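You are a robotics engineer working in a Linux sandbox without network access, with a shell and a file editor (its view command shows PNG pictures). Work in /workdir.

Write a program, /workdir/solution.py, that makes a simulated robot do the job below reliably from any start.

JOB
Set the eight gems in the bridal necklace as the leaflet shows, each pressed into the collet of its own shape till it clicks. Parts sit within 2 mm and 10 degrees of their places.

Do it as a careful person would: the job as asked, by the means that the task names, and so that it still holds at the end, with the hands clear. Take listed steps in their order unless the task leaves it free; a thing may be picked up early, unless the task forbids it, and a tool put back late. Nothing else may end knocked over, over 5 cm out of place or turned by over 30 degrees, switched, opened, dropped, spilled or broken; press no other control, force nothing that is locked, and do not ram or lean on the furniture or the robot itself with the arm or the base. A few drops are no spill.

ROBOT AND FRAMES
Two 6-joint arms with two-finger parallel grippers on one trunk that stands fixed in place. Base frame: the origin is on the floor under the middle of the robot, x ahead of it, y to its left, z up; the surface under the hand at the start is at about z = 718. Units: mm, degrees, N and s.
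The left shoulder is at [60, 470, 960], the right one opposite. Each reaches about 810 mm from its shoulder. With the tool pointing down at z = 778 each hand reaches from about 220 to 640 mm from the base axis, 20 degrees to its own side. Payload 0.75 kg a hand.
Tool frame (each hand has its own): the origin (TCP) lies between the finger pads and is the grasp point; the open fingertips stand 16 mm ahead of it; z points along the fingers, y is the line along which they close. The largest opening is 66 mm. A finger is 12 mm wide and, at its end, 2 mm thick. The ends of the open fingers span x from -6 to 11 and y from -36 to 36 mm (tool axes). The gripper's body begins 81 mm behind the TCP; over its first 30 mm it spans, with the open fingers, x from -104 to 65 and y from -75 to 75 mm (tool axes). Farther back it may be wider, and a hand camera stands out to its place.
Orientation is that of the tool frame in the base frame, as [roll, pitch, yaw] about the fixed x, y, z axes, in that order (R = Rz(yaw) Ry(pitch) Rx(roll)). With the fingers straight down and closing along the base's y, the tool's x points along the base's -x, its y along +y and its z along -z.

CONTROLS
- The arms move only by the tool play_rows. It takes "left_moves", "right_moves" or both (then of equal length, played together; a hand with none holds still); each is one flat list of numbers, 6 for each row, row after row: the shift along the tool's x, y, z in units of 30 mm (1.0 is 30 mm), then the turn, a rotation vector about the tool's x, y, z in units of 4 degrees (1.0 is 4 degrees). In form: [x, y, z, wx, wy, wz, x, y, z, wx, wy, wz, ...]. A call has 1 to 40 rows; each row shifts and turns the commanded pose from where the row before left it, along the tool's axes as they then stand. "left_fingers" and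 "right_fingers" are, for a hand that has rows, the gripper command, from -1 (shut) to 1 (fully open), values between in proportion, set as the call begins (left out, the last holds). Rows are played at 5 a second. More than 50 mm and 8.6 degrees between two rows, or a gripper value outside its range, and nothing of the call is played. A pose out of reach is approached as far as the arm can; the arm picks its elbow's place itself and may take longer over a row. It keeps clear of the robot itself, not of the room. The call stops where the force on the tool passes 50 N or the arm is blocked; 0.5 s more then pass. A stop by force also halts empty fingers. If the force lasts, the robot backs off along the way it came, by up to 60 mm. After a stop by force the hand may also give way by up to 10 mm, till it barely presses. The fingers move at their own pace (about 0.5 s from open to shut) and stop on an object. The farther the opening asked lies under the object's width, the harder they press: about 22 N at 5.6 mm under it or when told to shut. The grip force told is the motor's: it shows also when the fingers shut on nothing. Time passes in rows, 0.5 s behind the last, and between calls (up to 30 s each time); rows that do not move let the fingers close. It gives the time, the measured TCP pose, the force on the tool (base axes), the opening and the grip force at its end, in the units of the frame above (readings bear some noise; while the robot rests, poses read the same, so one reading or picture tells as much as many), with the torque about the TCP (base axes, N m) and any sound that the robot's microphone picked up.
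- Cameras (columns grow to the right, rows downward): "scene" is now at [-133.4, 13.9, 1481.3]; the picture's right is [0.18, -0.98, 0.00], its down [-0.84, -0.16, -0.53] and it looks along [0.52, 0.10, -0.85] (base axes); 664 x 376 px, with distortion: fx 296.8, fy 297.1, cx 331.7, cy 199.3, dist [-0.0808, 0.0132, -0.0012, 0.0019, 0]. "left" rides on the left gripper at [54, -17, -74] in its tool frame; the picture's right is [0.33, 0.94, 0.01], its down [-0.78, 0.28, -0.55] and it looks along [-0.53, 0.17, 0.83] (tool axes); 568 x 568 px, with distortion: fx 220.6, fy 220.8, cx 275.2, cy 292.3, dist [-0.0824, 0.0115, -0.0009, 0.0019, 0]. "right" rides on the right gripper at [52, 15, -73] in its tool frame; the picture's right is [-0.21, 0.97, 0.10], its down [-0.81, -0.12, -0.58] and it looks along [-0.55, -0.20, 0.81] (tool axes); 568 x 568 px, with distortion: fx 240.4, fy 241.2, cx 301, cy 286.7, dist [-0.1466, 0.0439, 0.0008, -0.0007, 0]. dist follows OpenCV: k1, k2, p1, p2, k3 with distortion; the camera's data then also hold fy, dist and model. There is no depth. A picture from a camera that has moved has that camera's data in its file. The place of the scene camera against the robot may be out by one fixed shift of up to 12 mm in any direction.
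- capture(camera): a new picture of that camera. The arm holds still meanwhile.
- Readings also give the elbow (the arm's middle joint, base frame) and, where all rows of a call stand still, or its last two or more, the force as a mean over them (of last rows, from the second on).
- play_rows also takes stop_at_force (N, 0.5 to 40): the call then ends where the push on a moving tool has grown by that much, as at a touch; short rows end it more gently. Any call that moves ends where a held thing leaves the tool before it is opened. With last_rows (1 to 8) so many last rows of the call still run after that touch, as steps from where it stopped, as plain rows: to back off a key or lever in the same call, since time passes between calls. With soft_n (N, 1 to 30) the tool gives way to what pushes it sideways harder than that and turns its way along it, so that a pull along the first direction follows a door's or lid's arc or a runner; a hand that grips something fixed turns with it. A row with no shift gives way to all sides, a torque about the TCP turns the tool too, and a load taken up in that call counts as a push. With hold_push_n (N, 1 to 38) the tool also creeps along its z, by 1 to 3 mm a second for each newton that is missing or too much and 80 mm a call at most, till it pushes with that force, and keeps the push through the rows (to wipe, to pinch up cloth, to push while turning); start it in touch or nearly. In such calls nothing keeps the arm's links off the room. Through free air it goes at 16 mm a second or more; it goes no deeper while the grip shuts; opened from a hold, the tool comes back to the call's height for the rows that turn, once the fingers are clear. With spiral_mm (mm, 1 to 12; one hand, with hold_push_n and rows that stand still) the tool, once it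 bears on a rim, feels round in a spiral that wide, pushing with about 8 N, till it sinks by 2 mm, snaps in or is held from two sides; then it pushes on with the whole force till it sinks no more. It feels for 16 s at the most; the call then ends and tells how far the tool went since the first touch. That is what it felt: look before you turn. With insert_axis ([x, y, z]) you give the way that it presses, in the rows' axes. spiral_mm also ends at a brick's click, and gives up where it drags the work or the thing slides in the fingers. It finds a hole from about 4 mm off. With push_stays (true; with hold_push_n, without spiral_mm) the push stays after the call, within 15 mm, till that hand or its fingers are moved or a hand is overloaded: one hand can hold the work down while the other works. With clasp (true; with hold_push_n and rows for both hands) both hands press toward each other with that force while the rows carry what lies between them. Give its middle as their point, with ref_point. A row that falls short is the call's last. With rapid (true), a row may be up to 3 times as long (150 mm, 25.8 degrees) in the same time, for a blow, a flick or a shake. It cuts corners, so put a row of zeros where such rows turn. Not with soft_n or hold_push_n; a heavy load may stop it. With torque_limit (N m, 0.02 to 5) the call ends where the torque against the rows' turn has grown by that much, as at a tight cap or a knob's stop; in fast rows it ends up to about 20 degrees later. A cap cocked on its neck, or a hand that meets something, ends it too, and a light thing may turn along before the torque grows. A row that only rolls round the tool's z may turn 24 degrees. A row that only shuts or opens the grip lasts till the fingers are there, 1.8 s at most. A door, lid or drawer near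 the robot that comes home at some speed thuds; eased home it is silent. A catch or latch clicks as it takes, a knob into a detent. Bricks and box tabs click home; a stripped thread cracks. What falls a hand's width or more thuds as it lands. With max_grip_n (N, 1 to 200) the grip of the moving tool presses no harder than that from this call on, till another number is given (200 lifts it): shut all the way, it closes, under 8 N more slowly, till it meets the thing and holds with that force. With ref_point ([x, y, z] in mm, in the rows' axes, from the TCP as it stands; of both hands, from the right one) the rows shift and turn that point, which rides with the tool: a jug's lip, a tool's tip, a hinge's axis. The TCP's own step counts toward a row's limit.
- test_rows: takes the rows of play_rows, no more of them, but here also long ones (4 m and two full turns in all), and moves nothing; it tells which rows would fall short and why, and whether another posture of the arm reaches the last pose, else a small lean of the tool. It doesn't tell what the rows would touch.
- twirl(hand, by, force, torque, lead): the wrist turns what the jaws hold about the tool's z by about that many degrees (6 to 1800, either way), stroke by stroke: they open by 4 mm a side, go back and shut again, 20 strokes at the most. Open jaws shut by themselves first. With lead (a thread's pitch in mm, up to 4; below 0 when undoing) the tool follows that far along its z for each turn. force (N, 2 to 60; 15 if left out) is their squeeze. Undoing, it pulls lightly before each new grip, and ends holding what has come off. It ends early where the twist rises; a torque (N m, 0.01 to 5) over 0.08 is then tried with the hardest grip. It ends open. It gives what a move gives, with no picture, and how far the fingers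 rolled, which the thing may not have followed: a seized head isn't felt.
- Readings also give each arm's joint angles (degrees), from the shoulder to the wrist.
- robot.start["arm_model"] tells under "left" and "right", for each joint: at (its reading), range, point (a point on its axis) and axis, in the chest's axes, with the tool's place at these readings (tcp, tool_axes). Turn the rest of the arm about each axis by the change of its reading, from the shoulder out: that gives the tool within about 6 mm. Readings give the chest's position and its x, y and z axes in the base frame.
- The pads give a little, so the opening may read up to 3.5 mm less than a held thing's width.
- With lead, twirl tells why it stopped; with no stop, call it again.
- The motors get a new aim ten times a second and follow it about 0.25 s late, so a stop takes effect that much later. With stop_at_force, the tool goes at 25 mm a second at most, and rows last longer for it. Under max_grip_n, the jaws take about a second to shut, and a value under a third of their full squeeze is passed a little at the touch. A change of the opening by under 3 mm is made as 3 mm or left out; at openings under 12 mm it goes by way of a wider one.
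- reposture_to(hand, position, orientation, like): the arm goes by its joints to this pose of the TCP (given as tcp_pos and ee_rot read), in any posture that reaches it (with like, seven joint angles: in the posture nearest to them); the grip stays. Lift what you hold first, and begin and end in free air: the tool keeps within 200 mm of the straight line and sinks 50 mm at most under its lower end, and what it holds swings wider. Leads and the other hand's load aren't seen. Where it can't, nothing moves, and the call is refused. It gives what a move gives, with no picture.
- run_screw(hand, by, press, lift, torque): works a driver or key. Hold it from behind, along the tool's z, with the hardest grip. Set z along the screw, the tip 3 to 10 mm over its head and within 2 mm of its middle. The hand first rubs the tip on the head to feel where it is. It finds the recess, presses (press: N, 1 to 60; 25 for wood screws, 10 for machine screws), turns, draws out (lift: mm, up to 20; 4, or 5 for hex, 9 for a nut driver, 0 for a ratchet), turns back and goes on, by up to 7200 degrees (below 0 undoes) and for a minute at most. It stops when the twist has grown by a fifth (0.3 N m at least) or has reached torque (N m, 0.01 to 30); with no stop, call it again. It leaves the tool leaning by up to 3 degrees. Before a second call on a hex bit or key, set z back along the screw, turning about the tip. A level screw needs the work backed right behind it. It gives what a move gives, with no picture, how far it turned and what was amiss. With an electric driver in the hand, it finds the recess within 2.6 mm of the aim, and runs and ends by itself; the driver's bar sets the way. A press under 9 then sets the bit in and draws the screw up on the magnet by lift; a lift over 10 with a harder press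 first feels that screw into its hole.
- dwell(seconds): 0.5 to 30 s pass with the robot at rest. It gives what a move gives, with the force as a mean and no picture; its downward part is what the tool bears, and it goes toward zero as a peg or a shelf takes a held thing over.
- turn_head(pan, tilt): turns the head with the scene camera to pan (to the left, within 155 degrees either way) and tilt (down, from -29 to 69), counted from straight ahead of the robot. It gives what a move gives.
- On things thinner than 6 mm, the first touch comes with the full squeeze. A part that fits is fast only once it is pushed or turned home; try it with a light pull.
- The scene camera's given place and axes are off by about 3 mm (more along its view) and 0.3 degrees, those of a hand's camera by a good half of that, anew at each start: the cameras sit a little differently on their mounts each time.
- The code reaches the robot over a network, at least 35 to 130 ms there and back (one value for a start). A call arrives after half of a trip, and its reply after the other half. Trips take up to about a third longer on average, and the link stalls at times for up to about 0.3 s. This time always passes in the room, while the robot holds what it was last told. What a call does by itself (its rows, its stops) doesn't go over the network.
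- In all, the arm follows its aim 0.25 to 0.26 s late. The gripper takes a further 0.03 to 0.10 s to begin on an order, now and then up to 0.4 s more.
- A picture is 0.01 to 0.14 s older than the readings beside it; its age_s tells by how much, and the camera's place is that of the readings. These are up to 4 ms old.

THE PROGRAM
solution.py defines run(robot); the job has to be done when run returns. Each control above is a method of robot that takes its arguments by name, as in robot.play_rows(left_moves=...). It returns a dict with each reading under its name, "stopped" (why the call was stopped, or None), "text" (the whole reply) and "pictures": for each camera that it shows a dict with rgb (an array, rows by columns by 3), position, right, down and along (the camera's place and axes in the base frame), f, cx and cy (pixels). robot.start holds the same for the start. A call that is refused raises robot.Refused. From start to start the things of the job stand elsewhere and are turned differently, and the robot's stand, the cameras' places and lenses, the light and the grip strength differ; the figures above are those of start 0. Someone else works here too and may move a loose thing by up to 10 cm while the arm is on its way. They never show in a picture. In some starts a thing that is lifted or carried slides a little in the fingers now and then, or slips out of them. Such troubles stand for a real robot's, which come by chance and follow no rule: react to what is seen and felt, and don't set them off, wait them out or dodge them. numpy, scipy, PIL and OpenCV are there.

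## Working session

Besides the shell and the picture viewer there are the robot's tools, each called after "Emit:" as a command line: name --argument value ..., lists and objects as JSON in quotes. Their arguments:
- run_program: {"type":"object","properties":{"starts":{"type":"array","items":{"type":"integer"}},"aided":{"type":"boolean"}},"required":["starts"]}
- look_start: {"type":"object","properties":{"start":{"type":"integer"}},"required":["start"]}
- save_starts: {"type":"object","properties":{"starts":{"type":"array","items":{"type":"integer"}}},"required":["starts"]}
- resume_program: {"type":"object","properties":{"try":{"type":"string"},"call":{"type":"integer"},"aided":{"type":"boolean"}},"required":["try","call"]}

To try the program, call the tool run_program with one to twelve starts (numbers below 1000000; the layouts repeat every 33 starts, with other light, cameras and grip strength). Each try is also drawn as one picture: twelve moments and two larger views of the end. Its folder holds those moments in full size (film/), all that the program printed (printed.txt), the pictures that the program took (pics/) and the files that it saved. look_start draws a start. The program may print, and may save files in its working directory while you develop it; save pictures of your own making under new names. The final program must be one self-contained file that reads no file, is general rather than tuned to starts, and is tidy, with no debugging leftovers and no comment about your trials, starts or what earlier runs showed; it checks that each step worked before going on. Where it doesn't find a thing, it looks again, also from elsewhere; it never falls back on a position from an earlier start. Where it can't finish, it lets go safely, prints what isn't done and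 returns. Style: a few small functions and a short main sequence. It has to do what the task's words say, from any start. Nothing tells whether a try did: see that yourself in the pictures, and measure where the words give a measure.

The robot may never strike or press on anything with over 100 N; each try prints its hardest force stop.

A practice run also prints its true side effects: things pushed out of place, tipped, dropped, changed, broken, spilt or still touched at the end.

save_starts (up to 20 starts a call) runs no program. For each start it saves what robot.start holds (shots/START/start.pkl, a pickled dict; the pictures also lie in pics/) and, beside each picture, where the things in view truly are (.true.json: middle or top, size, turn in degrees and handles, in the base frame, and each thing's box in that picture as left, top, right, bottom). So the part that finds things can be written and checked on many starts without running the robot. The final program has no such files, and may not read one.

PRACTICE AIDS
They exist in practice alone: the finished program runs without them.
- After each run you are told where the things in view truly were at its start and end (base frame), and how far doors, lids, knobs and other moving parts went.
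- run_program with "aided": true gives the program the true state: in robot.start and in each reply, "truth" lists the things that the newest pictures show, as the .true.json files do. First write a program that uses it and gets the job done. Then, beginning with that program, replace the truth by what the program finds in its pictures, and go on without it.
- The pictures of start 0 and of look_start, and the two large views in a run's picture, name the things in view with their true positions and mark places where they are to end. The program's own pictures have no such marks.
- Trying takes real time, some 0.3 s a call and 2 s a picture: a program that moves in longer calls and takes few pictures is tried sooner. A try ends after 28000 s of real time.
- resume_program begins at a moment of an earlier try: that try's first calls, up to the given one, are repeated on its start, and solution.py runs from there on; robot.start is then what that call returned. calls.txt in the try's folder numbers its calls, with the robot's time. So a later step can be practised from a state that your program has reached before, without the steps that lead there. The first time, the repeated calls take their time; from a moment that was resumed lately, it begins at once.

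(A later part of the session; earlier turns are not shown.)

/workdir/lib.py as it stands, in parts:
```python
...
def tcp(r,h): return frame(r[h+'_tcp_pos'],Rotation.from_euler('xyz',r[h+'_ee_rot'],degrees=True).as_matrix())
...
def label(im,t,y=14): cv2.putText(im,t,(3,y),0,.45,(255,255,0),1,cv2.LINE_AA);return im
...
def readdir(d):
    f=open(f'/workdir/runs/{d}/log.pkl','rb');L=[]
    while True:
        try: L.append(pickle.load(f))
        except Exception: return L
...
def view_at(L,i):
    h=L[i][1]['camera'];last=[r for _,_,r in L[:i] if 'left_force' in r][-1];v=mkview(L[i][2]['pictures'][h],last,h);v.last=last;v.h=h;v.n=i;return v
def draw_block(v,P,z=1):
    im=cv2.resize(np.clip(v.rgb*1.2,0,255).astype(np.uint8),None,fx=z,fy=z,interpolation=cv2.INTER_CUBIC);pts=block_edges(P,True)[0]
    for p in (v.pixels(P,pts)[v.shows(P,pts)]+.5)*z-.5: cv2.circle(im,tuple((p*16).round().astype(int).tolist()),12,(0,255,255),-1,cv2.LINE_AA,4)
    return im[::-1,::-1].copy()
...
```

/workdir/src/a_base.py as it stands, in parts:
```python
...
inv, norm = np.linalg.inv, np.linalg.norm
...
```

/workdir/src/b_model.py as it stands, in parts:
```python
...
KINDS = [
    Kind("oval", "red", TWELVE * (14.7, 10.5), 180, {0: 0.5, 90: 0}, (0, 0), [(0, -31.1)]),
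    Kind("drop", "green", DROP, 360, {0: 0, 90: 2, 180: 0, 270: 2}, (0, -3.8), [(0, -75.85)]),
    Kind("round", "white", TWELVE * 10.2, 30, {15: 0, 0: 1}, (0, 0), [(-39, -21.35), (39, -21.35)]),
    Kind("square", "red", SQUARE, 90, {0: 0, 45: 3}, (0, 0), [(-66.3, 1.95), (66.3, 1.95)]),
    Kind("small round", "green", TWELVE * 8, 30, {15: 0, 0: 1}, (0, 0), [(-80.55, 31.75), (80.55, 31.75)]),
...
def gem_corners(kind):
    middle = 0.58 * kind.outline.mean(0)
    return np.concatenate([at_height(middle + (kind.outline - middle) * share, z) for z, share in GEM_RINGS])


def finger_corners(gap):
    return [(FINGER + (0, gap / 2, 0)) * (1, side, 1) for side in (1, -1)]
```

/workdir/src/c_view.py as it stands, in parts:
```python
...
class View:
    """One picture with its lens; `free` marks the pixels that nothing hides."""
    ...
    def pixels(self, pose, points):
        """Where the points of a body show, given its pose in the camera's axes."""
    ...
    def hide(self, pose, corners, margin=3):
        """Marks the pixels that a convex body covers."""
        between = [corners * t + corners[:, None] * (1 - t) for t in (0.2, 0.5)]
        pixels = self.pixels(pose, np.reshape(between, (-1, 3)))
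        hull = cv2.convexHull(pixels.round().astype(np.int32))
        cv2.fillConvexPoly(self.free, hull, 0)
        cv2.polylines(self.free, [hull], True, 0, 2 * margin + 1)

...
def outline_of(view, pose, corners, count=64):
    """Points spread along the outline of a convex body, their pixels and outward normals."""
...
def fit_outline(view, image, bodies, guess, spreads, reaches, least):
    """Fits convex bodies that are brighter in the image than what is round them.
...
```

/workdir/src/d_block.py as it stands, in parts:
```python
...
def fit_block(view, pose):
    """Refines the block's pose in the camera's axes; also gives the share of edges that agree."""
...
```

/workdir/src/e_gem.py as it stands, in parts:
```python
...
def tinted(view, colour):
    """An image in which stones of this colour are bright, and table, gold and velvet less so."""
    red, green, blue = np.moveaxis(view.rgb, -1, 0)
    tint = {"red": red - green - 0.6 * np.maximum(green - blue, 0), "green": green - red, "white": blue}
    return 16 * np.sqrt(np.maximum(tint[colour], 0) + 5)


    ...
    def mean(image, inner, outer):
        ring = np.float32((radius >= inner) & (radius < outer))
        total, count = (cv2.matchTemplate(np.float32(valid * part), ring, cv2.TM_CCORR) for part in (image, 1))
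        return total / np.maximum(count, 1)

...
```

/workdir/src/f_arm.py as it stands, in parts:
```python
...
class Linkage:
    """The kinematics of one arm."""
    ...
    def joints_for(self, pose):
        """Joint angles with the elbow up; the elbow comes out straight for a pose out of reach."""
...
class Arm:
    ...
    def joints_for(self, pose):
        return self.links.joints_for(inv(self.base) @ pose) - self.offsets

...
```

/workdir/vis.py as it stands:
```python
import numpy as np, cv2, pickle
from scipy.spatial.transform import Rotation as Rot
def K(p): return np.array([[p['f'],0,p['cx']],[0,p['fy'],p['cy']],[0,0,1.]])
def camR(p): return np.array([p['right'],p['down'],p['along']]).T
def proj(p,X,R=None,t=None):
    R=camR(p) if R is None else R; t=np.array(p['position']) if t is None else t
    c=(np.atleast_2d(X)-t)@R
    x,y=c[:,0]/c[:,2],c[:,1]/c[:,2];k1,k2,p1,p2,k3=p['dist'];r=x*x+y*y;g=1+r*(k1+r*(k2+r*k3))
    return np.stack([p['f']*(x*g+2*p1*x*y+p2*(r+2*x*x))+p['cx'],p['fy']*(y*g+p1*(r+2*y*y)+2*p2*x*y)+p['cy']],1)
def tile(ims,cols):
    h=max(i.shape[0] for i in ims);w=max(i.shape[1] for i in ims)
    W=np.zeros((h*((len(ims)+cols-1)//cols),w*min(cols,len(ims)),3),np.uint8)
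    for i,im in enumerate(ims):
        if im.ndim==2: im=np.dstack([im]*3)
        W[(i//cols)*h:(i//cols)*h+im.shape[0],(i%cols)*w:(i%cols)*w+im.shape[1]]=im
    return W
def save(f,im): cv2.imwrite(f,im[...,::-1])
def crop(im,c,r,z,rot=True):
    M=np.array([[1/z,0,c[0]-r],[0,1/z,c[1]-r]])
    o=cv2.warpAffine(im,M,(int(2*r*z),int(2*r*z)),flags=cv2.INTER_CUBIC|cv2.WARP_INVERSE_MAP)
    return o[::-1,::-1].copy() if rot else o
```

```bash
cd /workdir && for r in 018_start121 018_start104; do grep -E "PROBE|down|SET|TROUBLE|MOVED" runs/$r/o.txt | sed 's/PROBE //;s/xy //;s/lag //' | tr -s ' ' | cut -c1-90 | tr '\n' ';'; echo; echo; done
```

```text
ov 0 5 -2.3 3.8 z 4.7 71.1 5.9 0;ov 0 3 -0.3 0.2 z 2.2 68.4 3.7 0;ov 0 -3 -1.7 -5.1 z 4.5 70.8 6.1 0;ov 0 2 -0.6 -0.2 z 2.2 68.6 3.8 0;ov 0 -2 -0.6 -0.5 z 2.1 68.5 3.4 0;ov 2 0 -0.4 -0.7 z 2.2 68.5 4.3 0;ov -2 0 -0.5 -0.6 z 2.3 68.4 3.8 0; down 104 [-0.62 -0.52 2.2 ] [-0.2 0.1 0. ] [-9.4 13.5 7.1] False;SET oval 115 181.2; down 135 [0.03 0.79 0.14] [ 0.1 -0.1 -0.2] [-3.9 8.7 8.5] True;dr 0 5 0.4 5.3 z 3.7 75.4 5.1 0;dr 0 3 0.7 1.9 z 3.5 75.3 4.8 0;dr 0 -3 -1.1 -3.0 z 2.8 74.6 4.1 0;dr 0 2 1.4 2.0 z 3.2 74.8 4.5 0;dr 0 -2 0.3 -3.3 z 2.9 74.9 5.0 0;dr 2 0 3.0 -1.0 z 0.5 72.5 2.0 0;dr -2 0 -2.6 -2.4 z 3.0 74.9 4.4 0; down 195 [-0.8 -3.41 0.42] [0. 0.2 0.4] [-0.5 -0.2 7.7] False;SET drop 205 326.8;ro 0 5 -0.7 3.5 z 3.7 75.6 5.1 0;ro 0 3 -1.4 1.6 z 3.3 75.0 4.8 0;ro 0 -3 0.7 -3.4 z 3.2 75.2 5.8 0;ro 0 2 -0.3 0.9 z 3.0 74.9 4.5 0;ro 0 -2 -0.1 -0.6 z 3.1 75.1 4.2 0;ro 2 0 -0.0 -0.2 z 3.1 74.9 4.4 0;ro -2 0 -1.8 -0.6 z 4.0 75.6 5.5 0; down 263 [ 0.1 -0.03 2.31] [0.2 0. 0.4] [-1.6 -1.8 11.2] False;SET round 272 423.4; down 296 [0.47 0.17 1.82] [ 0.3 0.2 -0.4] [-6.7 14.8 7.7] False;SET round 305 482.3;sq 0 5 -1.1 5.1 z 3.7 76.5 5.1 0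;sq 0 3 -0.9 3.4 z 3.4 76.3 4.8 0;sq 0 -3 0.1 -2.3 z 3.5 76.2 5.2 0;sq 0 2 0.2 0.0 z 0.8 73.5 2.4 0;sq 0 -2 0.1 0.2 z 0.9 73.8 2.8 0;sq 2 0 0.4 -0.2 z 0.8 73.5 2.6 0;sq -2 0 -3.6 1.7 z 3.2 76.0 5.2 0; down 368 [-0.21 -1.34 0.68] [0. 0.1 0.6] [ 0.7 -0.2 10. ] False;SET square 379 602.1; down 402 [ 3.82 -1.6 4.04] [-0. -0.5 0.5] [-0.5 -1. 8.4] False; down 412 [ 0.7 -0.36 1.69] [ 0. 0.1 -0.9] [-8. -9.3 7.7] False;SET square 422 665.1;sm 0 5 -2.8 3.1 z 4.6 71.0 6.5 0;sm 0 3 -1.7 1.4 z 4.5 70.9 5.2 0;sm 0 -3 -0.5 -1.9 z 2.0 68.6 4.0 0;sm 0 2 -1.5 0.8 z 4.5 70.9 5.2 0;sm 0 -2 -0.5 -2.0 z 2.0 68.3 3.2 0;sm 2 0 -0.5 -1.9 z 2.0 68.4 3.5 0;sm -2 0 -4.1 -0.7 z 4.4 71.0 5.4 0; down 490 [-1.81 0.16 1.96] [ 0.2 0.4 -0. ] [-9. 11.1 5.4] False;SET small round 502 795.7; down 528 [-0.45 -0.15 2.75] [-0.1 -0.2 -0.1] [-2.4 -1.7 12. ] False; down 534 [-0.37 -0.31 2.79] [ 0.3 -0. -0. ] [-1.4 0.2 10.8] False; down 540 [0. 0.13 2.71] [ 0.1 0.1 -0.2] [-0.7 0.1 11. ] False; down 548 [0.04 0.05 2.7 ] [ 0. 0. -1.] [-0.6 -0.9 10.7] False;SET small round 559 892.3;

ov 0 5 0.5 5.6 z 3.1 71.0 3.7 0;ov 0 3 0.0 2.7 z 3.0 71.1 4.8 0;ov 0 -3 -1.8 -3.7 z 3.0 71.1 5.5 0;ov 0 2 0.2 2.2 z 3.1 70.8 3.8 0;ov 0 -2 -0.2 -2.4 z 3.2 70.9 5.4 0;ov 2 0 -0.4 -0.3 z 1.1 69.0 1.6 0;ov -2 0 -3.4 -0.4 z 2.9 70.5 4.1 0; down 106 [-0.53 -0.22 0.95] [-0.1 0.2 -1.8] [-4.2 7.8 7.1] False;SET oval 119 193.7; down 143 [ 0.01 -0.45 -1. ] [-0.1 0.3 -0.7] [ 1.1 -2. 4.9] True;dr 0 5 -0.3 5.3 z 3.9 73.9 5.2 0;dr 0 3 0.1 1.9 z 3.9 73.6 5.8 0;dr 0 -3 -0.5 -2.3 z 1.8 71.8 3.4 0;dr 0 2 2.2 0.7 z 4.1 74.1 5.6 0;dr 0 -2 2.3 -1.3 z 2.0 71.9 3.5 0;dr 2 0 2.5 1.0 z 3.9 73.9 6.2 0;dr -2 0 -2.0 -0.8 z 5.1 74.9 6.0 0; down 212 [ 0.03 -0.12 4.82] [-0.2 0.2 0.4] [-1.6 -3. 14.9] False; down 219 [-1.37 -2.01 3.12] [0.2 0.3 2.5] [-4.2 -6.1 13.4] False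; down 228 [-1.51 -1.59 2.99] [ 0.1 0. -0.2] [-1.7 -4.6 12.1] False; down 237 [-1.44 -1.67 3. ] [0. 0.1 1.1] [-0.3 -2.6 9.7] False; down 247 [-0.11 0.82 1.48] [0.3 0.2 0.1] [-0.3 -1.5 11.4] False;TROUBLE 249 the drop gem does not go into its collet; down 269 [ 0.87 -0.95 3.89] [ 0.3 0.2 -0. ] [-4.6 -8. 14.1] False; down 276 [-0.49 -2.4 1.78] [-0. 0.1 0.1] [-3.6 -4.8 8.9] False;SET drop 286 453.9;ro 0 5 0.1 5.2 z 2.8 73.9 4.0 0;ro 0 3 0.5 4.1 z 2.7 74.0 3.5 0;ro 0 -3 0.7 -2.4 z 2.8 74.1 5.5 0;ro 0 2 0.8 -0.2 z 0.5 73.6 4.2 0;ro 0 -2 0.2 -0.0 z 2.1 73.3 1.3 0;ro 2 0 3.1 -0.0 z 4.1 75.2 5.0 0;ro -2 0 0.3 -0.3 z 1.7 73.0 4.3 0; down 357 [ 0.09 -0.45 2.13] [-0.1 -0.3 -0. ] [-4. 6.3 7.5] False;SET round 369 591.7; down 392 [-0.06 -0.35 1.63] [-0.5 0.1 -0.9] [-0.6 -1.5 10.7] False;SET round 402 651.6;sq 0 5 0.5 5.0 z 3.6 74.3 5.4 0;sq 0 3 -0.2 2.4 z 3.6 74.2 4.8 0;sq 0 -3 -1.0 -2.1 z 3.5 73.9 4.9 0;sq 0 2 -0.1 2.0 z 3.6 74.2 5.4 0;sq 0 -2 0.5 -0.1 z 1.5 72.0 3.7 0;sq 2 0 2.2 -1.0 z 3.6 74.0 4.9 0;sq -2 0 0.4 -0.1 z 1.5 72.1 3.0 0; down 469 [-0.05 -0.47 1.48] [-0.2 0.1 -0.3] [-0.7 -1.1 10.2] False;SET square 480 762.1; down 505 [0.11 0.42 1.85] [0. 0.1 0.3] [ -7.9 -12.9 9.4] False;SET square 515 826.7;sm 0 5 0.0 5.5 z 4.5 76.2 5.5 0;sm 0 3 0.2 4.9 z 4.4 76.0 6.5 0;sm 0 -3 0.3 -3.4 z 4.3 75.8 6.1 0;sm 0 2 0.5 1.7 z 2.0 73.9 4.3 0;sm 0 -2 -0.9 -2.7 z 4.3 75.9 5.7 0;sm 2 0 1.9 -0.0 z 4.3 76.0 6.4 0;sm -2 0 -3.9 -1.3 z 4.3 76.0 6.1 0; down 592 [-0.58 0.35 4.28] [-0. 0.2 -0. ] [-1. -0.9 13.5] False; down 601 [ 2.12 -0.2 1.85] [ 0.1 0.1 -0.5] [-3.5 -4. 10.1] False;SET small round 614 990.9;TROUBLE 621 the small round gem is not where it was; BLOCK MOVED [411.61 -57.7 730.15]; BLOCK MOVED [392.24 -63.87 730.15];TROUBLE 651 the small round gem is not where it was; BLOCK MOVED [415.2 -58.94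 730.15]; BLOCK MOVED [395.98 -63.65 730.15];TROUBLE 675 the small round gem is not where it was; BLOCK MOVED [418.72 -58.81 730.15]; BLOCK MOVED [398.66 -63.97 730.15];TROUBLE 706 the fingers did not come down beside the gem;TROUBLE 716 the fingers did not come down beside the gem;TROUBLE 726 the fingers did not come down beside the gem;
```

```bash
cd /workdir && export OMP_NUM_THREADS=1 && cat > fz.py <<'E'
from lib import *
# fz.py RUN:n,n,n ... : zoomed gem fits
def load(p):
    f=open(p,'rb');L=[]
    while True:
        try: L.append(pickle.load(f))
        except Exception: return L
KD={k.name:k for k in KINDS}
def zoom(v,k,P,S=300,gam=.7,dots=True):
    r=20*v.focal[0]/P[2,3];rgb=255*np.clip(v.rgb/200,0,1)**gam;c=v.pixels(P,np.array([[0,0,6.]]))[0];z=S/2/r
    im=cv2.warpAffine(rgb.astype(np.uint8),np.array([[1/z,0,c[0]-r],[0,1/z,c[1]-r]]),(S,S),flags=cv2.INTER_CUBIC|cv2.WARP_INVERSE_MAP)
    if dots:
      for p in (outline_of(v,P,gem_corners(k),36)[1]-c+r)*z: cv2.circle(im,tuple((p*16).round().astype(int).tolist()),14,(0,0,255),-1,cv2.LINE_AA,4)
    return im[::-1,::-1].copy()
if __name__=='__main__':
  ims=[]
  for a in sys.argv[1:]:
    d,ns=a.split(':');d=os.path.basename(glob.glob(f'runs/*{d}')[0]);L=readdir(d);F={f[0]:f for f in load(f'runs/{d}/fits.pkl')}
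    for n in map(int,ns.split(',')):
        n=max(m for m in F if m<=n);_,name,P,text,mount,white=F[n];v=view_at(L,n);v.rgb=np.float32(L[n][2]['pictures'][v.h]['rgb'])/white
        ims.append(label(zoom(v,KD[name],P),f'{d[-3:]} {n} {text} {v.h}'))
  save('pics/m1.png',tile(ims,4))
E
python fz.py 018_start121:135,195,490,548,104,263 018_start104:219,276,592,601,357,469
```

```text
(no output)
```

View /workdir/pics/m1.png

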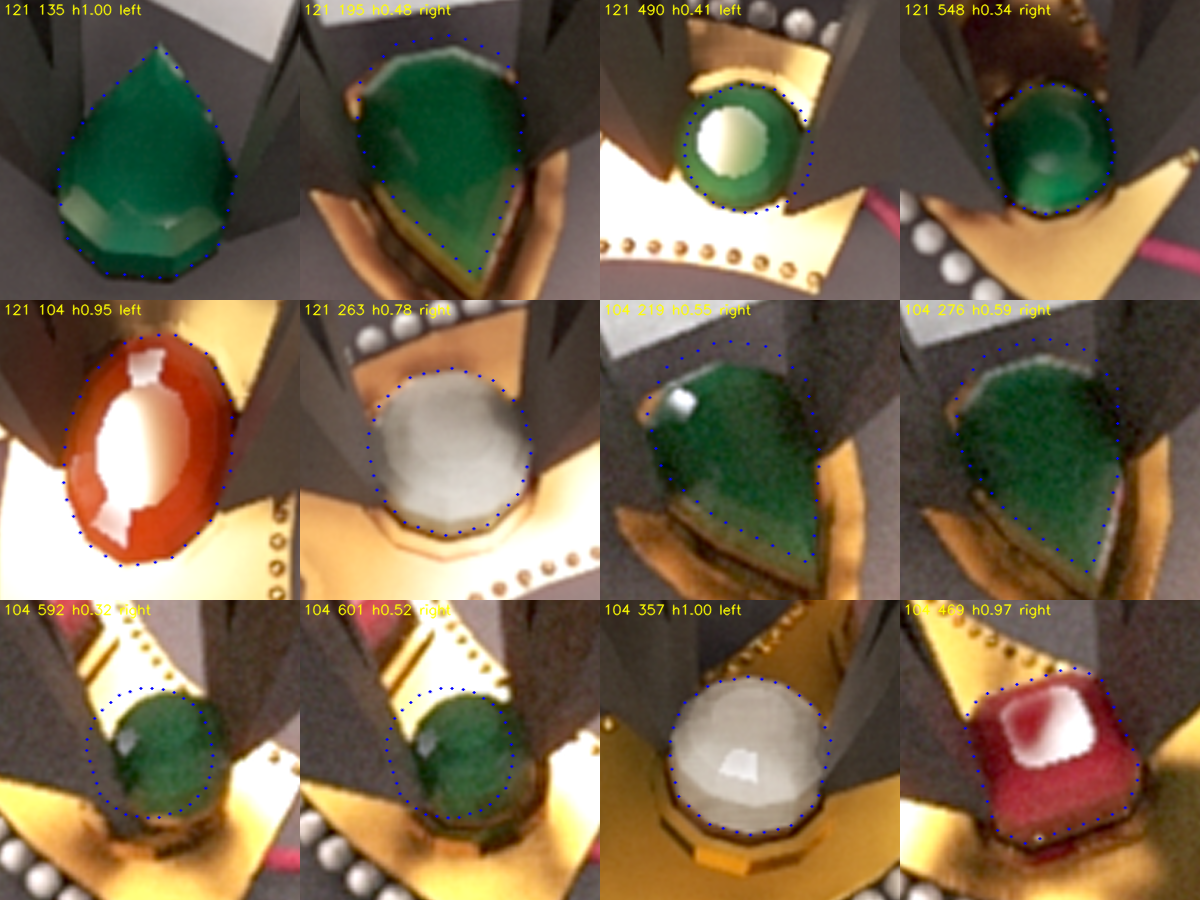

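```bash
cd /workdir && grep -E "plan|down|SET|TROUBLE|MOVED" runs/018_start116/o.txt | head -70 | tr -s ' ' | sed 's/\] \[.*\] /] /' | cut -c1-80 | tr '\n' ';'
```

```text
 plan oval 0.8 left 90 -7 0 (0, -31.1, 27.6, 0); down 188 [ 0.07 -0.02 2.54] False; down 197 [ 3.08 -1.24 4.46] False; down 204 [0.09 0. 2.53] False; down 211 [0.12 0.1 2.46] False; down 223 [-0.23 -0.35 0.57] False;TROUBLE 225 the oval gem does not go into its collet; plan oval 2.3 left 0 0 0 (0, -31.1, 27.6, 0); down 258 [-0.11 -0. 1.93] False;SET oval 269 433.1; plan drop 0.6 right 180 0 0 (0, -75.85, 27.6, 0); plan drop 0.6 right 0 0 0 (0, -75.85, 27.6, 0); down 335 [ 0.82 -0.67 -0.15] False;SET drop 347 566.1; plan round 0.6 left 15 0 210 (-39, -21.35, 27.6, 210);TROUBLE 350 the round gem is not where it was; plan round 0.7 left 15 10 120 (-39, -21.35, 27.6, 210);TROUBLE 417 the left arm stopped: stopped in row 15 (left hand): the held thing ; plan round 0.6 left 15 0 300 (-39, -21.35, 27.6, 210); down 492 [-6.24 3.14 6.09] False; down 502 [-3.03 1.33 5.18] False; down 511 [-5.21 1.37 6.23] False; down 523 [-5.25 5.01 5.69] False; down 532 [0.59 0.06 1.51] False;TROUBLE 534 the round gem does not go into its collet; plan round 0.6 left 15 0 300 (-39, -21.35, 27.6, 210); down 609 [-0.17 0.24 1.62] False;SET round 619 1031.1;TROUBLE 672 no round gem is to be seen;TROUBLE 726 no round gem is to be seen;TROUBLE 780 no round gem is to be seen; plan square 1.5 right 0 -14 0 (66.3, 1.95, 27.6, 180); down 902 [-0.24 -1.28 1.14] False;SET square 913 1496.5; plan square 12.0 left 45 38 90 (-66.3, 1.95, 27.6, 180);TROUBLE 980 the left arm stopped: it did not get where it was sent; plan square 14.5 left 45 38 90 (-66.3, 1.95, 27.6, 180);TROUBLE 1047 the left arm stopped: it did not get where it was sent; plan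 square 18.6 left 45 -38 270 (-66.3, 1.95, 27.6, 0);TROUBLE 1102 the left arm stopped: it did not get where it was sent; plan square 18.7 left 45 -38 270 (-66.3, 1.95, 27.6, 0);TROUBLE 1159 the left arm stopped: it did not get where it was sent; plan square 18.7 left 45 -38 270 (-66.3, 1.95, 27.6, 0);TROUBLE 1214 the left arm stopped: it did not get where it was sent; plan square 18.5 left 45 -38 270 (-66.3, 1.95, 27.6, 0);TROUBLE 1269 the left arm stopped: it did not get where it was sent; plan small round 1.8 right 15 20 300 (80.55, 31.75, 27.6, 330); down 1393 [-0.97 1.42 2.85] False; down 1400 [-1.92 2.12 2.97] False; down 1410 [-1.23 0.7 2.85] False;TROUBLE 1417 the right arm stopped: stopped in row 8 (right hand): the held thin; plan small round 2.6 right 15 28 330 (80.55, 31.75, 27.6, 330);TROUBLE 1480 the fingers did not shut on the small round gem; plan small round 2.6 right 15 28 330 (80.55, 31.75, 27.6, 330);TROUBLE 1543 the fingers did not shut on the small round gem; plan small round 2.6 left 15 28 270 (-80.55, 31.75, 27.6, 330);TROUBLE 1600 the small round gem is not where it was; plan small round 2.8 right 15 28 330 (80.55, 31.75, 27.6, 330);TROUBLE 1662 the fingers did not shut on the small round gem; plan small round 2.7 left 15 28 270 (-80.55, 31.75, 27.6, 330);TROUBLE 1728 the fingers did not shut on the small round gem; plan small round 2.7 left 15 28 270 (-80.55, 31.75, 27.6, 330);TROUBLE 1784 the small round gem is not where it was;
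```

View /workdir/runs/018_start116/film.png

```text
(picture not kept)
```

```bash
cd /workdir && export OMP_NUM_THREADS=1 && python - <<'E'
from lib import *
L=readdir('018_start116')
for i in (417,1417): print(L[i][2]['stopped'],[l for l in L[i][2]['text'].splitlines() if 'heard' in l or 'gap' in l])
for i in (395,420,424,1410,1420,1424,1475):
    while 'truth' not in L[i][2] or L[i][0]!='capture': i+=1
    print(i,[(t['name'][:2],t['centre'],t['size'][2]) for t in L[i][2]['truth'] if 'round' in t['name']])
E
sed -n '/SET drop/,/TROUBLE 534/p' runs/018_start116/o.txt | grep -E "held|PROBE|found|touch|grip" | tr -s ' ' | cut -c1-70 | tr '\n' ';' ; python fz.py 018_start116:350,416,436,440,455,492,523,532,1330,1345,1393,1410
```

```text
stopped in row 15 (left hand): the held thing left the tool; the commanded pose is now the measured one ['left_finger_gap: 0.0', 'right_finger_gap: 40.0']
stopped in row 8 (right hand): the held thing left the tool; the commanded pose is now the measured one ['left_finger_gap: 39.8', 'right_finger_gap: 0.0']
397 [('ro', [306.0, 270.0, 719.0], 12.0), ('ro', [197.0, 163.0, 719.0], 12.0), ('sm', [491.0, -211.0, 719.0], 12.0)]
421 [('sm', [594.0, -132.0, 719.0], 12.0), ('sm', [491.0, -211.0, 719.0], 12.0)]
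425 [('ro', [360.0, 105.0, 745.0], 12.0), ('ro', [197.0, 163.0, 719.0], 12.0), ('sm', [594.0, -132.0, 719.0], 12.0), ('sm', [491.0, -211.0, 719.0], 12.0)]
1410 [('ro', [370.0, 58.0, 747.0], 12.0), ('ro', [197.0, 163.0, 719.0], 12.0), ('sm', [594.0, -132.0, 719.0], 12.0), ('sm', [475.0, -14.0, 748.0], 12.0)]
1420 [('ro', [374.0, 60.0, 747.0], 12.0), ('sm', [594.0, -132.0, 719.0], 12.0), ('sm', [481.0, -9.0, 748.0], 12.0)]
1424 [('ro', [374.0, 60.0, 747.0], 12.0), ('sm', [594.0, -132.0, 719.0], 12.0), ('sm', [481.0, -9.0, 748.0], 12.0)]
1475 [('ro', [374.0, 60.0, 747.0], 12.0), ('ro', [197.0, 163.0, 719.0], 12.0), ('sm', [594.0, -132.0, 719.0], 12.0), ('sm', [481.0, -9.0, 748.0], 12.0)]
 found 350 0.36 [ 1.93 -3.05 -0. ] 5.9; found 406 0.86 [-0.06 0.9 -0.97] 4.6; found 408 0.75 [-0.22 0.06 -0.94] -3.5; touch 0.7 False [-7.5 7.8 21.7]; found 412 0.81 [ 0.01 -0.03 -0.07] 0.6; grip -1.3 32.7; held 416 0.66 [-0.3 -1.19] -1.3 17.8;TROUBLE 417 the left arm stopped: stopped in row 15 (left hand): the h; found 473 0.92 [ 0.03 -0.04 0.04] -2.7; found 475 0.95 [-0.04 0.05 0.05] 1.5; grip -1.3 33.1; held 481 1.00 [ 0.05 -0.19] 0.7 17.8; held 484 0.67 [-0.53 1.23] 0.0 17.8; held 486 0.90 [-0.41 0.09] -0.1 17.8; held 492 0.52 [ 0.23 -0.35] -0.3 18.0; held 493 0.48 [ 0.09 -0.18] -0.5 18.0; held 496 0.87 [-0.21 0.4 ] -0.4 17.8; held 502 0.63 [ 0.13 -0.07] -0.6 18.0; held 503 0.53 [-0.02 0.07] -0.8 18.0; held 505 0.80 [-0.06 -0.06] 0.2 18.0; held 511 0.70 [ 0.05 -0.12] 0.2 17.8; held 512 0.63 [-0.02 0.04] 0.2 17.8; held 517 0.74 [-0.05 0.26] -0.1 17.8; held 523 0.78 [-0.16 0.71] 0.1 18.0; held 526 1.00 [ 0.18 -0.24] 0.5 17.8; held 528 1.00 [0.01 0.02] 0.3 17.8; held 532 1.00 [-0.01 -0.03] 0.3 17.8;
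```

View /workdir/pics/m1.png

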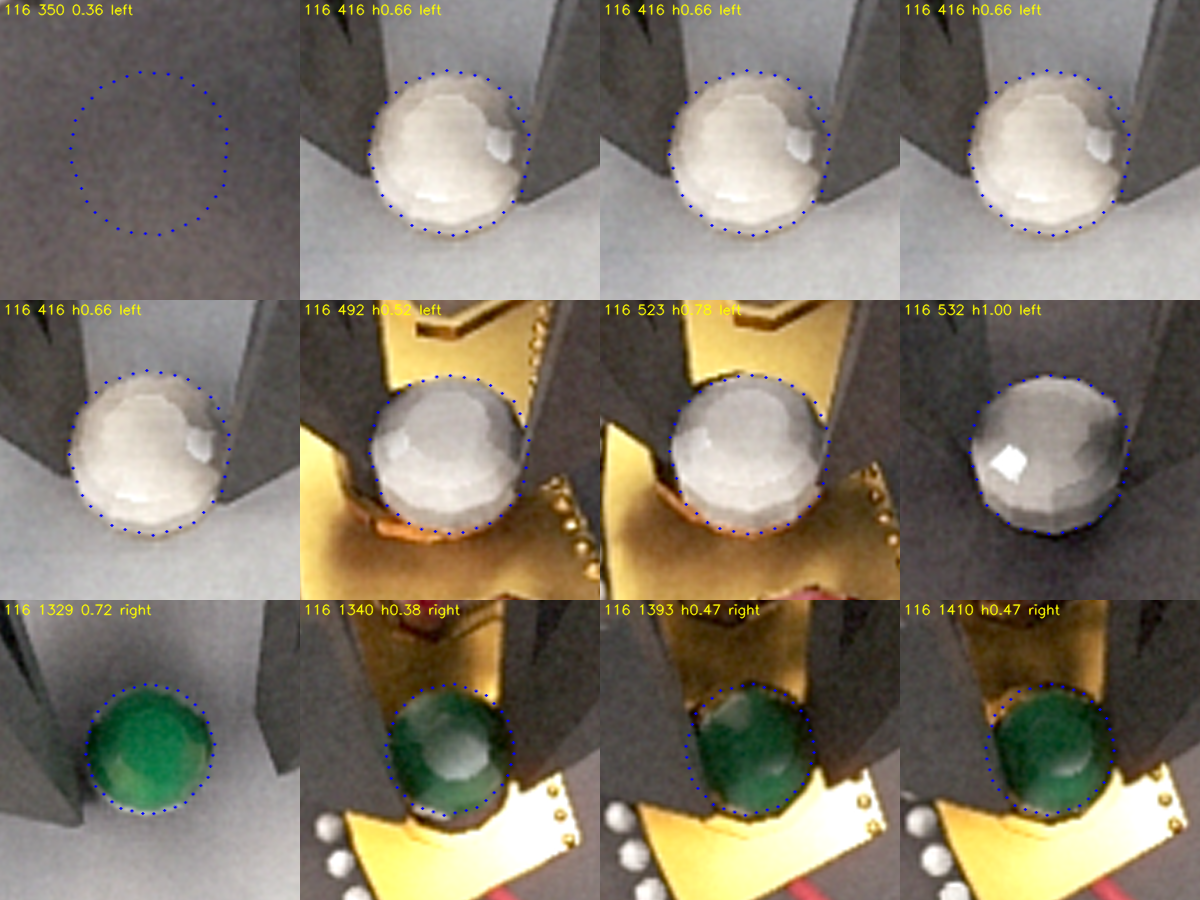

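```bash
cd /workdir && export OMP_NUM_THREADS=1 && cat > bz.py <<'E'
from fz import *
def looks(d):
    d=os.path.basename(glob.glob(f'runs/*{d}')[0]);L=readdir(d);out={}
    for n,guess,res,has,free,white in load(f'runs/{d}/looks.pkl'):
        out[n]=(L[n][2]['pictures'][L[n][1]['camera']],guess,res,has,free,white,L[n][1]['camera'])
    return out
def mk(e):
    pic,guess,res,has,free,white,side=e;v=View(pic);v.rgb/=white;v.free=np.float32(np.unpackbits(free)[:v.free.size].reshape(v.free.shape));return v,guess,res
if __name__=='__main__':
  ims=[]
  for a in sys.argv[1:]:
    d,ns=a.split(':');K=looks(d)
    for n in map(int,ns.split(',')):
        n=max(m for m in K if m<=n);v,g,r=mk(K[n]);im=draw_block(v,r,.85)
        ims.append(label(im,f'{d[-3:]} {n} {K[n][3]} {fit_block(v,r)[1]:.2f}'))
  save('pics/m1.png',tile(ims,3))
E
grep -B0 -A1 MOVED runs/018_start104/o.txt | grep look | cut -c1-90; sed -n '/found 473/,/down 502/p' runs/018_start116/o.txt | grep look; python bz.py 018_start116:484,492 018_start104:621,628 018_start99:31,34
```

```text
    look 623 left pearls 0.20 ag 0.97 True [-0.4 -0.6 -1.3] [ 0.2 -0.1  0. ]
    look 632 right pearls 0.35 ag 0.99 True [-1.2 -2.3 -2.5] [ 0.7 -0.4  0. ]
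    look 653 left pearls 0.22 ag 0.97 True [-0.6  1.8 -4.1] [-0.5 -0.2 -0. ]
    look 662 right pearls 0.33 ag 0.98 True [-0.8 -0.5 -3.9] [ 0.1 -0.2  0. ]
    look 677 left pearls 0.22 ag 0.99 True [-0.4  1.2  1.2] [-0.3 -0.1 -0. ]
    look 686 right pearls 0.33 ag 0.98 True [-2.5 -0.  -3.8] [ 0.  -0.8 -0. ]
    look 475 left pearls 0.61 ag 0.98 True [-0.1 -0.1  0.3] [-0. -0. -0.]
    look 481 left pearls 0.57 ag 0.95 True [0.2 0.2 0. ] [ 0.1  0.  -0. ]
    look 484 left pearls 0.46 ag 0.94 True [ 0.4 -0.6 -0. ] [-0.1  0.4  0.2]
    look 486 left pearls 0.37 ag 0.94 True [0.3 0.  0.1] [ 0.  -0.  -0.3]
    look 492 left pearls 0.39 ag 0.93 True [ 2.9 -3.7 -0.2] [-0.  -0.1  0.3]
    look 493 left pearls 0.39 ag 0.92 True [ 0.  -0.1 -0. ] [-0. -0. -0.]
    look 496 left pearls 0.37 ag 0.94 True [-0.1 -0.1  0.3] [ 0.1 -0.   0.1]
    look 502 left pearls 0.37 ag 0.96 True [ 2.1 -2.5 -0.1] [-0.   0.   0.1]
```

View /workdir/pics/m1.png

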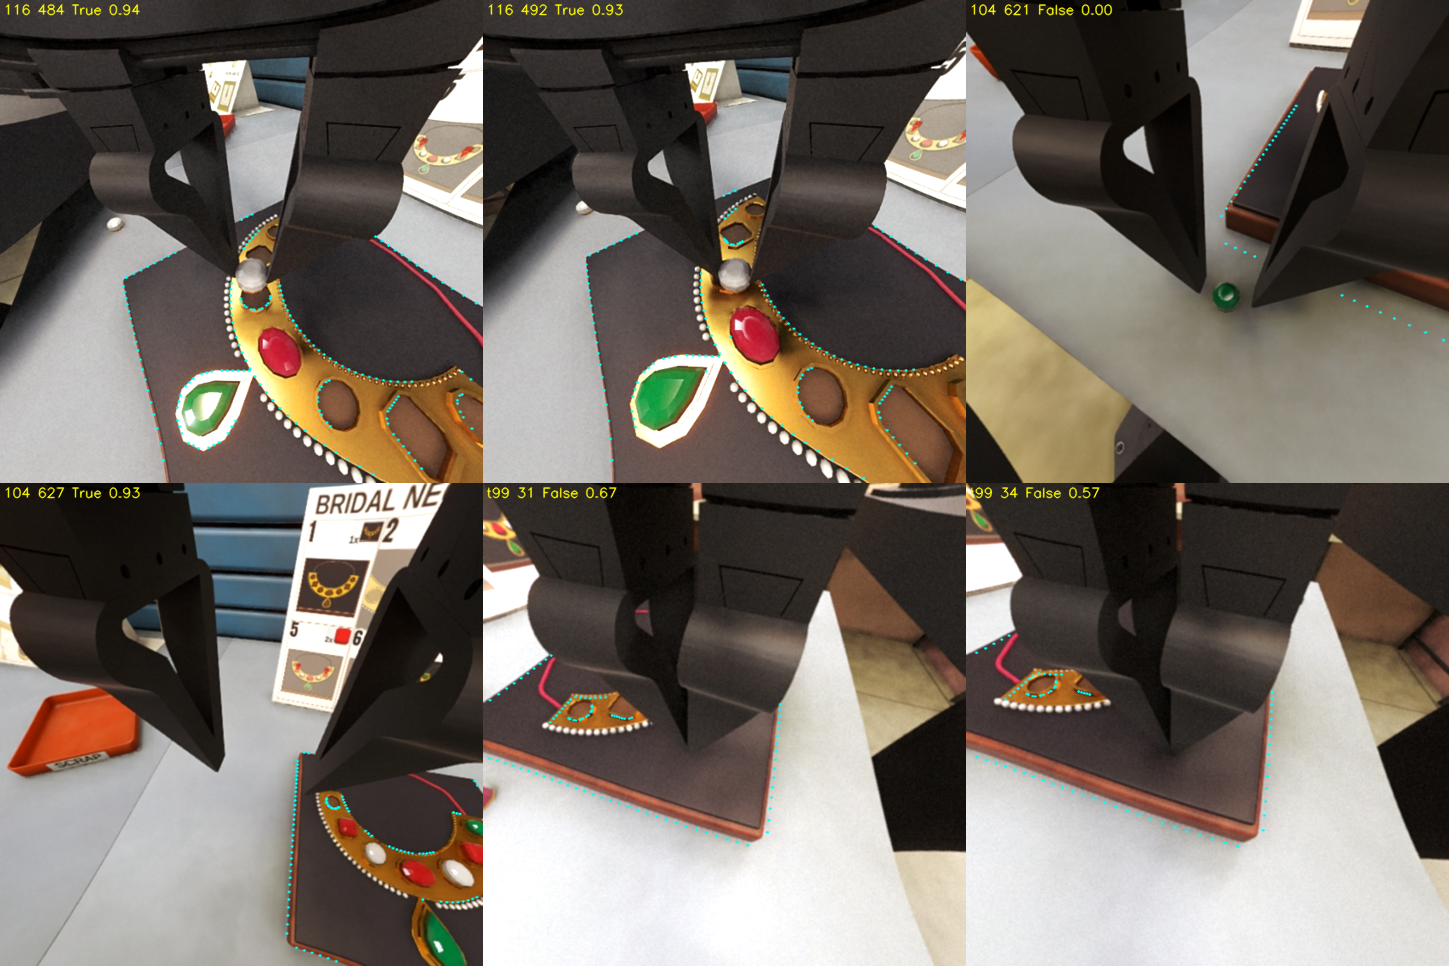

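```bash
cd /workdir && export OMP_NUM_THREADS=1 && python - <<'E'
from lib import *
L=readdir('018_start116');K=Linkage(L[0][2],'left')
for i in range(485,503):
    n,k,r=L[i]
    if n=='play_rows':
        R=tcp(r,'left')[:3,:3];print(i,len(k['left_moves'])//6,'cmd',(R@np.reshape(k['left_moves'],(-1,6)).sum(0)[:3]*30).round(1),r['left_tcp_pos'],r['left_force'],K.joints_for(tcp(r,'left')).round(1))
    else: print(i,[(t['centre'],t['yaw']) for t in r['truth'] if 'block' in t['name'] or t['name']=='round gem' and t['centre'][0]>300])
E
sed -n '/held 486/,/down 502/p' runs/018_start116/o.txt | grep settle | tr -s ' ' | tr '\n' ';'
```

```text
485 8 cmd [ -0.9   3.  -22. ] [381.8, 45.6, 771.2] [2.4, -1.7, 3.1] [ 53.   48.7  69.6  -0.5  60.5 128.3]
486 [([383.0, 46.0, 754.0], 122.0), ([420.0, 25.0, 729.0], -57.0)]
487 8 cmd [-1.2  0.9 -4. ] [381.0, 47.8, 767.6] [-6.1, 8.3, 6.4] [ 52.8  48.6  70.5  -0.1  59.7 128.2]
488 8 cmd [-0.9 -0.6 -0.2] [379.8, 46.0, 766.0] [0.6, -0.7, 4.0] [ 53.1  48.9  70.3  -0.2  59.5 128.2]
489 8 cmd [-0.1  0.5  0.8] [379.2, 46.7, 765.9] [-2.2, 4.2, 3.1] [ 53.   48.9  70.4   0.   59.7 128.1]
490 8 cmd [0.1 0.1 0.8] [380.7, 45.5, 767.9] [2.5, -2.3, 3.4] [ 53.   48.8  70.1  -0.1  59.8 128.4]
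491 2 cmd [-0.  -0.  -7.3] [381.6, 44.3, 767.4] [-1.6, 1.3, 11.7] [ 53.   48.9  70.   -0.1  59.3 128.4]
492 [([382.0, 44.0, 750.0], 122.0), ([417.0, 28.0, 729.0], -57.0)]
493 [([383.0, 44.0, 750.0], 122.0), ([417.0, 28.0, 729.0], -57.0)]
494 8 cmd [-3.3  3.9 11.4] [376.8, 50.4, 769.6] [-1.8, 3.3, 2.7] [ 53.   47.8  71.7   0.1  59.6 128.9]
495 8 cmd [-0.2 -0.2  1.1] [378.1, 49.8, 771.1] [0.7, 0.2, 2.7] [ 52.8  47.7  71.6   0.3  59.6 128.4]
496 [([379.0, 50.0, 754.0], 123.0), ([417.0, 28.0, 729.0], -57.0)]
497 8 cmd [-0.7  0.8 -4. ] [376.7, 50.3, 766.8] [-3.1, 3.6, 2.7] [ 53.   47.9  72.1  -0.1  58.8 128.9]
498 8 cmd [0.  0.2 0.2] [376.8, 51.0, 766.1] [-2.1, 2.9, 3.2] [ 53.   48.   72.1  -0.1  58.9 129.1]
499 8 cmd [-0.1 -0.2  0.6] [378.8, 48.9, 768.1] [1.0, -1.7, 3.3] [ 52.9  47.9  71.9  -0.1  58.6 128.9]
500 8 cmd [-1.1  0.9 -0.6] [378.3, 50.6, 767.3] [-0.2, 2.0, 3.6] [ 52.8  48.   71.9   0.   58.9 129. ]
501 2 cmd [-0.1 -0.  -7.3] [377.8, 50.1, 766.3] [-8.1, 10.5, 14.4] [ 52.9  48.   72.    0.1  58.7 129. ]
502 [([379.0, 50.0, 750.0], 123.0), ([415.0, 31.0, 729.0], -58.0)]
 settle [0.55 1.41 0.67]; settle [-0.62 -0.39 -0.93]; settle [-1.24 0.29 -1.01]; settle [ 0.3 -0.89 0.96]; settle [-0.74 0.78 -1.47]; settle [0.57 0.19 0. ]; settle [-0.94 0.13 0.04]; settle [-0.86 0.84 -0.65]; settle [ 1.19 -1.23 1.3 ]; settle [0.65 0.46 0.53];
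```

```bash
cd /workdir && export OMP_NUM_THREADS=1 && cat > t29.py <<'E'
from fz import *
# in-hand sequences
def seqs(runs):
    out=[]
    for d in runs:
        L=readdir(d);cur=None
        for n,name,P,text,mount,white in load(f'runs/{d}/fits.pkl'):
            if text[0]!='h': cur=None;continue
            if cur is None: cur=[];out.append((d[-3:],name,mount,cur))
            last=[r for _,_,r in L[:n] if 'left_force' in r][-1];h=L[n][1]['camera']
            v=View(L[n][2]['pictures'][h]);v.rgb/=white;v.n=n;v.gap=last[h+'_finger_gap']
            for f in finger_corners(v.gap): v.hide(mount,f[:12],2);v.hide(mount,f[8:],4)
            cur.append((v,P))
    return out
def ev(S,fn,reaches=(6,4,3,2,2),least=.25,doubt=1.5):
    o=[]
    for d,name,mount,cur in S:
        k=KD[name];C=[gem_corners(k)];v,P=cur[0];P0,a0=fit_outline(v,fn(v,k.colour),C,P,(2,2,.1,.3,.3,8),reaches,least)
        R=[fit_outline(v,fn(v,k.colour),C,P0,(doubt,doubt,.1,.3,.3,4),reaches,least) for v,_ in cur[1:12]]
        if len(R)<3: continue
        D=np.array([(inv(P0)@P)[:2,3] for P,a in R]);o.append(f"{name[:2]}{a0:.1f}/{np.mean([a for P,a in R]):.2f} {norm(D.mean(0)):.1f}±{norm(D.std(0)):.1f}")
    print(' | '.join(o))
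if __name__=='__main__':
    S=seqs(['018_start104','018_start121','018_start116'])
    sq=lambda x:16*np.sqrt(np.maximum(x,0)+5)
    for col,fs in {'green':[tinted,lambda v,c:tinted(v,c)-.5*sq(v.rgb[...,0]),lambda v,c:tinted(v,c)-sq(v.rgb[...,0]),lambda v,c:-sq(v.rgb[...,0])+.3*sq(v.rgb[...,1])],'red':[tinted,lambda v,c:tinted(v,c)-.5*sq(v.rgb[...,1]),lambda v,c:tinted(v,c)-sq(v.rgb[...,1])],'white':[tinted,lambda v,c:tinted(v,c)-.5*sq(v.rgb[...,0]-v.rgb[...,2]-20)]}.items():
        for f in fs: ev([s for s in S if KD[s[1]].colour==col],f)
E
python t29.py
```

```text
dr0.7/0.93 0.5±0.1 | dr0.6/0.42 1.2±1.2 | dr0.7/0.49 1.5±1.3 | sm0.9/0.39 0.5±1.0 | dr0.6/0.91 0.8±0.1 | dr1.0/0.47 1.2±0.9 | sm0.9/0.44 1.1±0.2 | sm0.6/0.43 0.1±0.5 | dr0.7/0.41 0.9±0.9 | sm0.8/0.42 0.6±0.5
dr0.7/0.85 0.5±0.1 | dr0.5/0.51 0.4±1.8 | dr0.8/0.55 1.2±1.5 | sm0.9/0.45 0.5±0.4 | dr0.5/0.72 0.9±0.1 | dr1.0/0.56 0.8±1.4 | sm0.8/0.58 0.4±0.2 | sm0.3/0.37 0.5±0.3 | dr0.7/0.59 0.1±1.0 | sm0.6/0.53 0.2±0.7
dr0.7/0.76 0.5±0.2 | dr0.5/0.57 0.5±1.8 | dr0.8/0.54 0.4±1.6 | sm0.9/0.53 0.2±0.5 | dr0.4/0.69 1.0±0.1 | dr0.9/0.57 0.5±1.4 | sm0.8/0.67 0.1±0.3 | sm0.5/0.57 0.4±0.1 | dr0.7/0.60 0.3±1.0 | sm0.6/0.53 0.4±0.9
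dr0.6/0.67 0.2±0.6 | dr0.4/0.55 1.1±1.7 | dr0.8/0.52 0.1±1.3 | sm1.0/0.60 0.1±0.4 | dr0.6/0.54 0.6±0.2 | dr0.7/0.63 0.4±1.4 | sm0.5/0.76 0.3±0.2 | sm0.3/0.52 0.9±1.0 | dr0.8/0.65 0.6±1.0 | sm0.6/0.55 0.5±0.8
ov0.7/0.74 0.1±0.3 | sq1.0/0.90 0.1±0.2 | sq1.0/0.79 0.1±0.3 | ov1.0/0.85 0.1±0.1 | sq0.9/0.73 0.8±0.5 | sq1.0/0.65 0.2±0.3 | ov0.8/0.60 1.3±1.1 | ov1.0/0.67 0.3±0.2 | sq1.0/0.79 1.3±1.1
ov1.0/0.74 0.1±0.4 | sq0.9/0.77 0.3±0.3 | sq0.9/0.69 0.1±0.3 | ov1.0/0.81 0.2±0.2 | sq0.8/0.64 0.6±0.4 | sq0.9/0.52 0.7±0.5 | ov0.8/0.62 1.0±1.1 | ov0.9/0.76 0.8±0.2 | sq1.0/0.82 1.4±1.0
ov1.0/0.72 0.1±0.4 | sq0.9/0.68 0.4±0.6 | sq0.8/0.73 0.1±0.4 | ov1.0/0.78 0.2±0.3 | sq0.8/0.55 0.5±0.5 | sq0.9/0.55 0.1±1.0 | ov0.7/0.58 1.0±1.2 | ov0.9/0.74 0.9±0.2 | sq1.0/0.69 1.4±1.1
ro0.8/0.73 0.6±0.4 | ro0.8/0.68 0.3±0.4 | ro0.6/0.61 0.1±0.5 | ro0.6/0.84 0.4±0.2 | ro1.0/0.69 1.2±0.2 | ro1.0/0.76 0.2±0.3
ro0.8/0.76 0.7±0.5 | ro0.8/0.73 0.3±0.3 | ro0.6/0.63 0.2±0.5 | ro0.5/0.86 0.4±0.2 | ro1.0/0.83 1.2±0.1 | ro1.0/0.89 0.2±0.2
```

```bash
cd /workdir && export OMP_NUM_THREADS=1 && cat > t30.py <<'E'
from t29 import *
S=seqs(['018_start121','018_start116']);ims=[]
S=[s for s in S if len(s[3])>8 and (s[1]=='drop' or s[0]=='116' and s[1] in('oval','square'))]
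for d,name,mount,cur in S:
    for i in (0,1,2,3,6,9): ims.append(label(zoom(cur[i][0],KD[name],cur[0][1],240),f'{d} {cur[i][0].n} g{cur[i][0].gap}'))
save('pics/m1.png',tile(ims,6))
E
python t30.py
```

```text
(no output)
```

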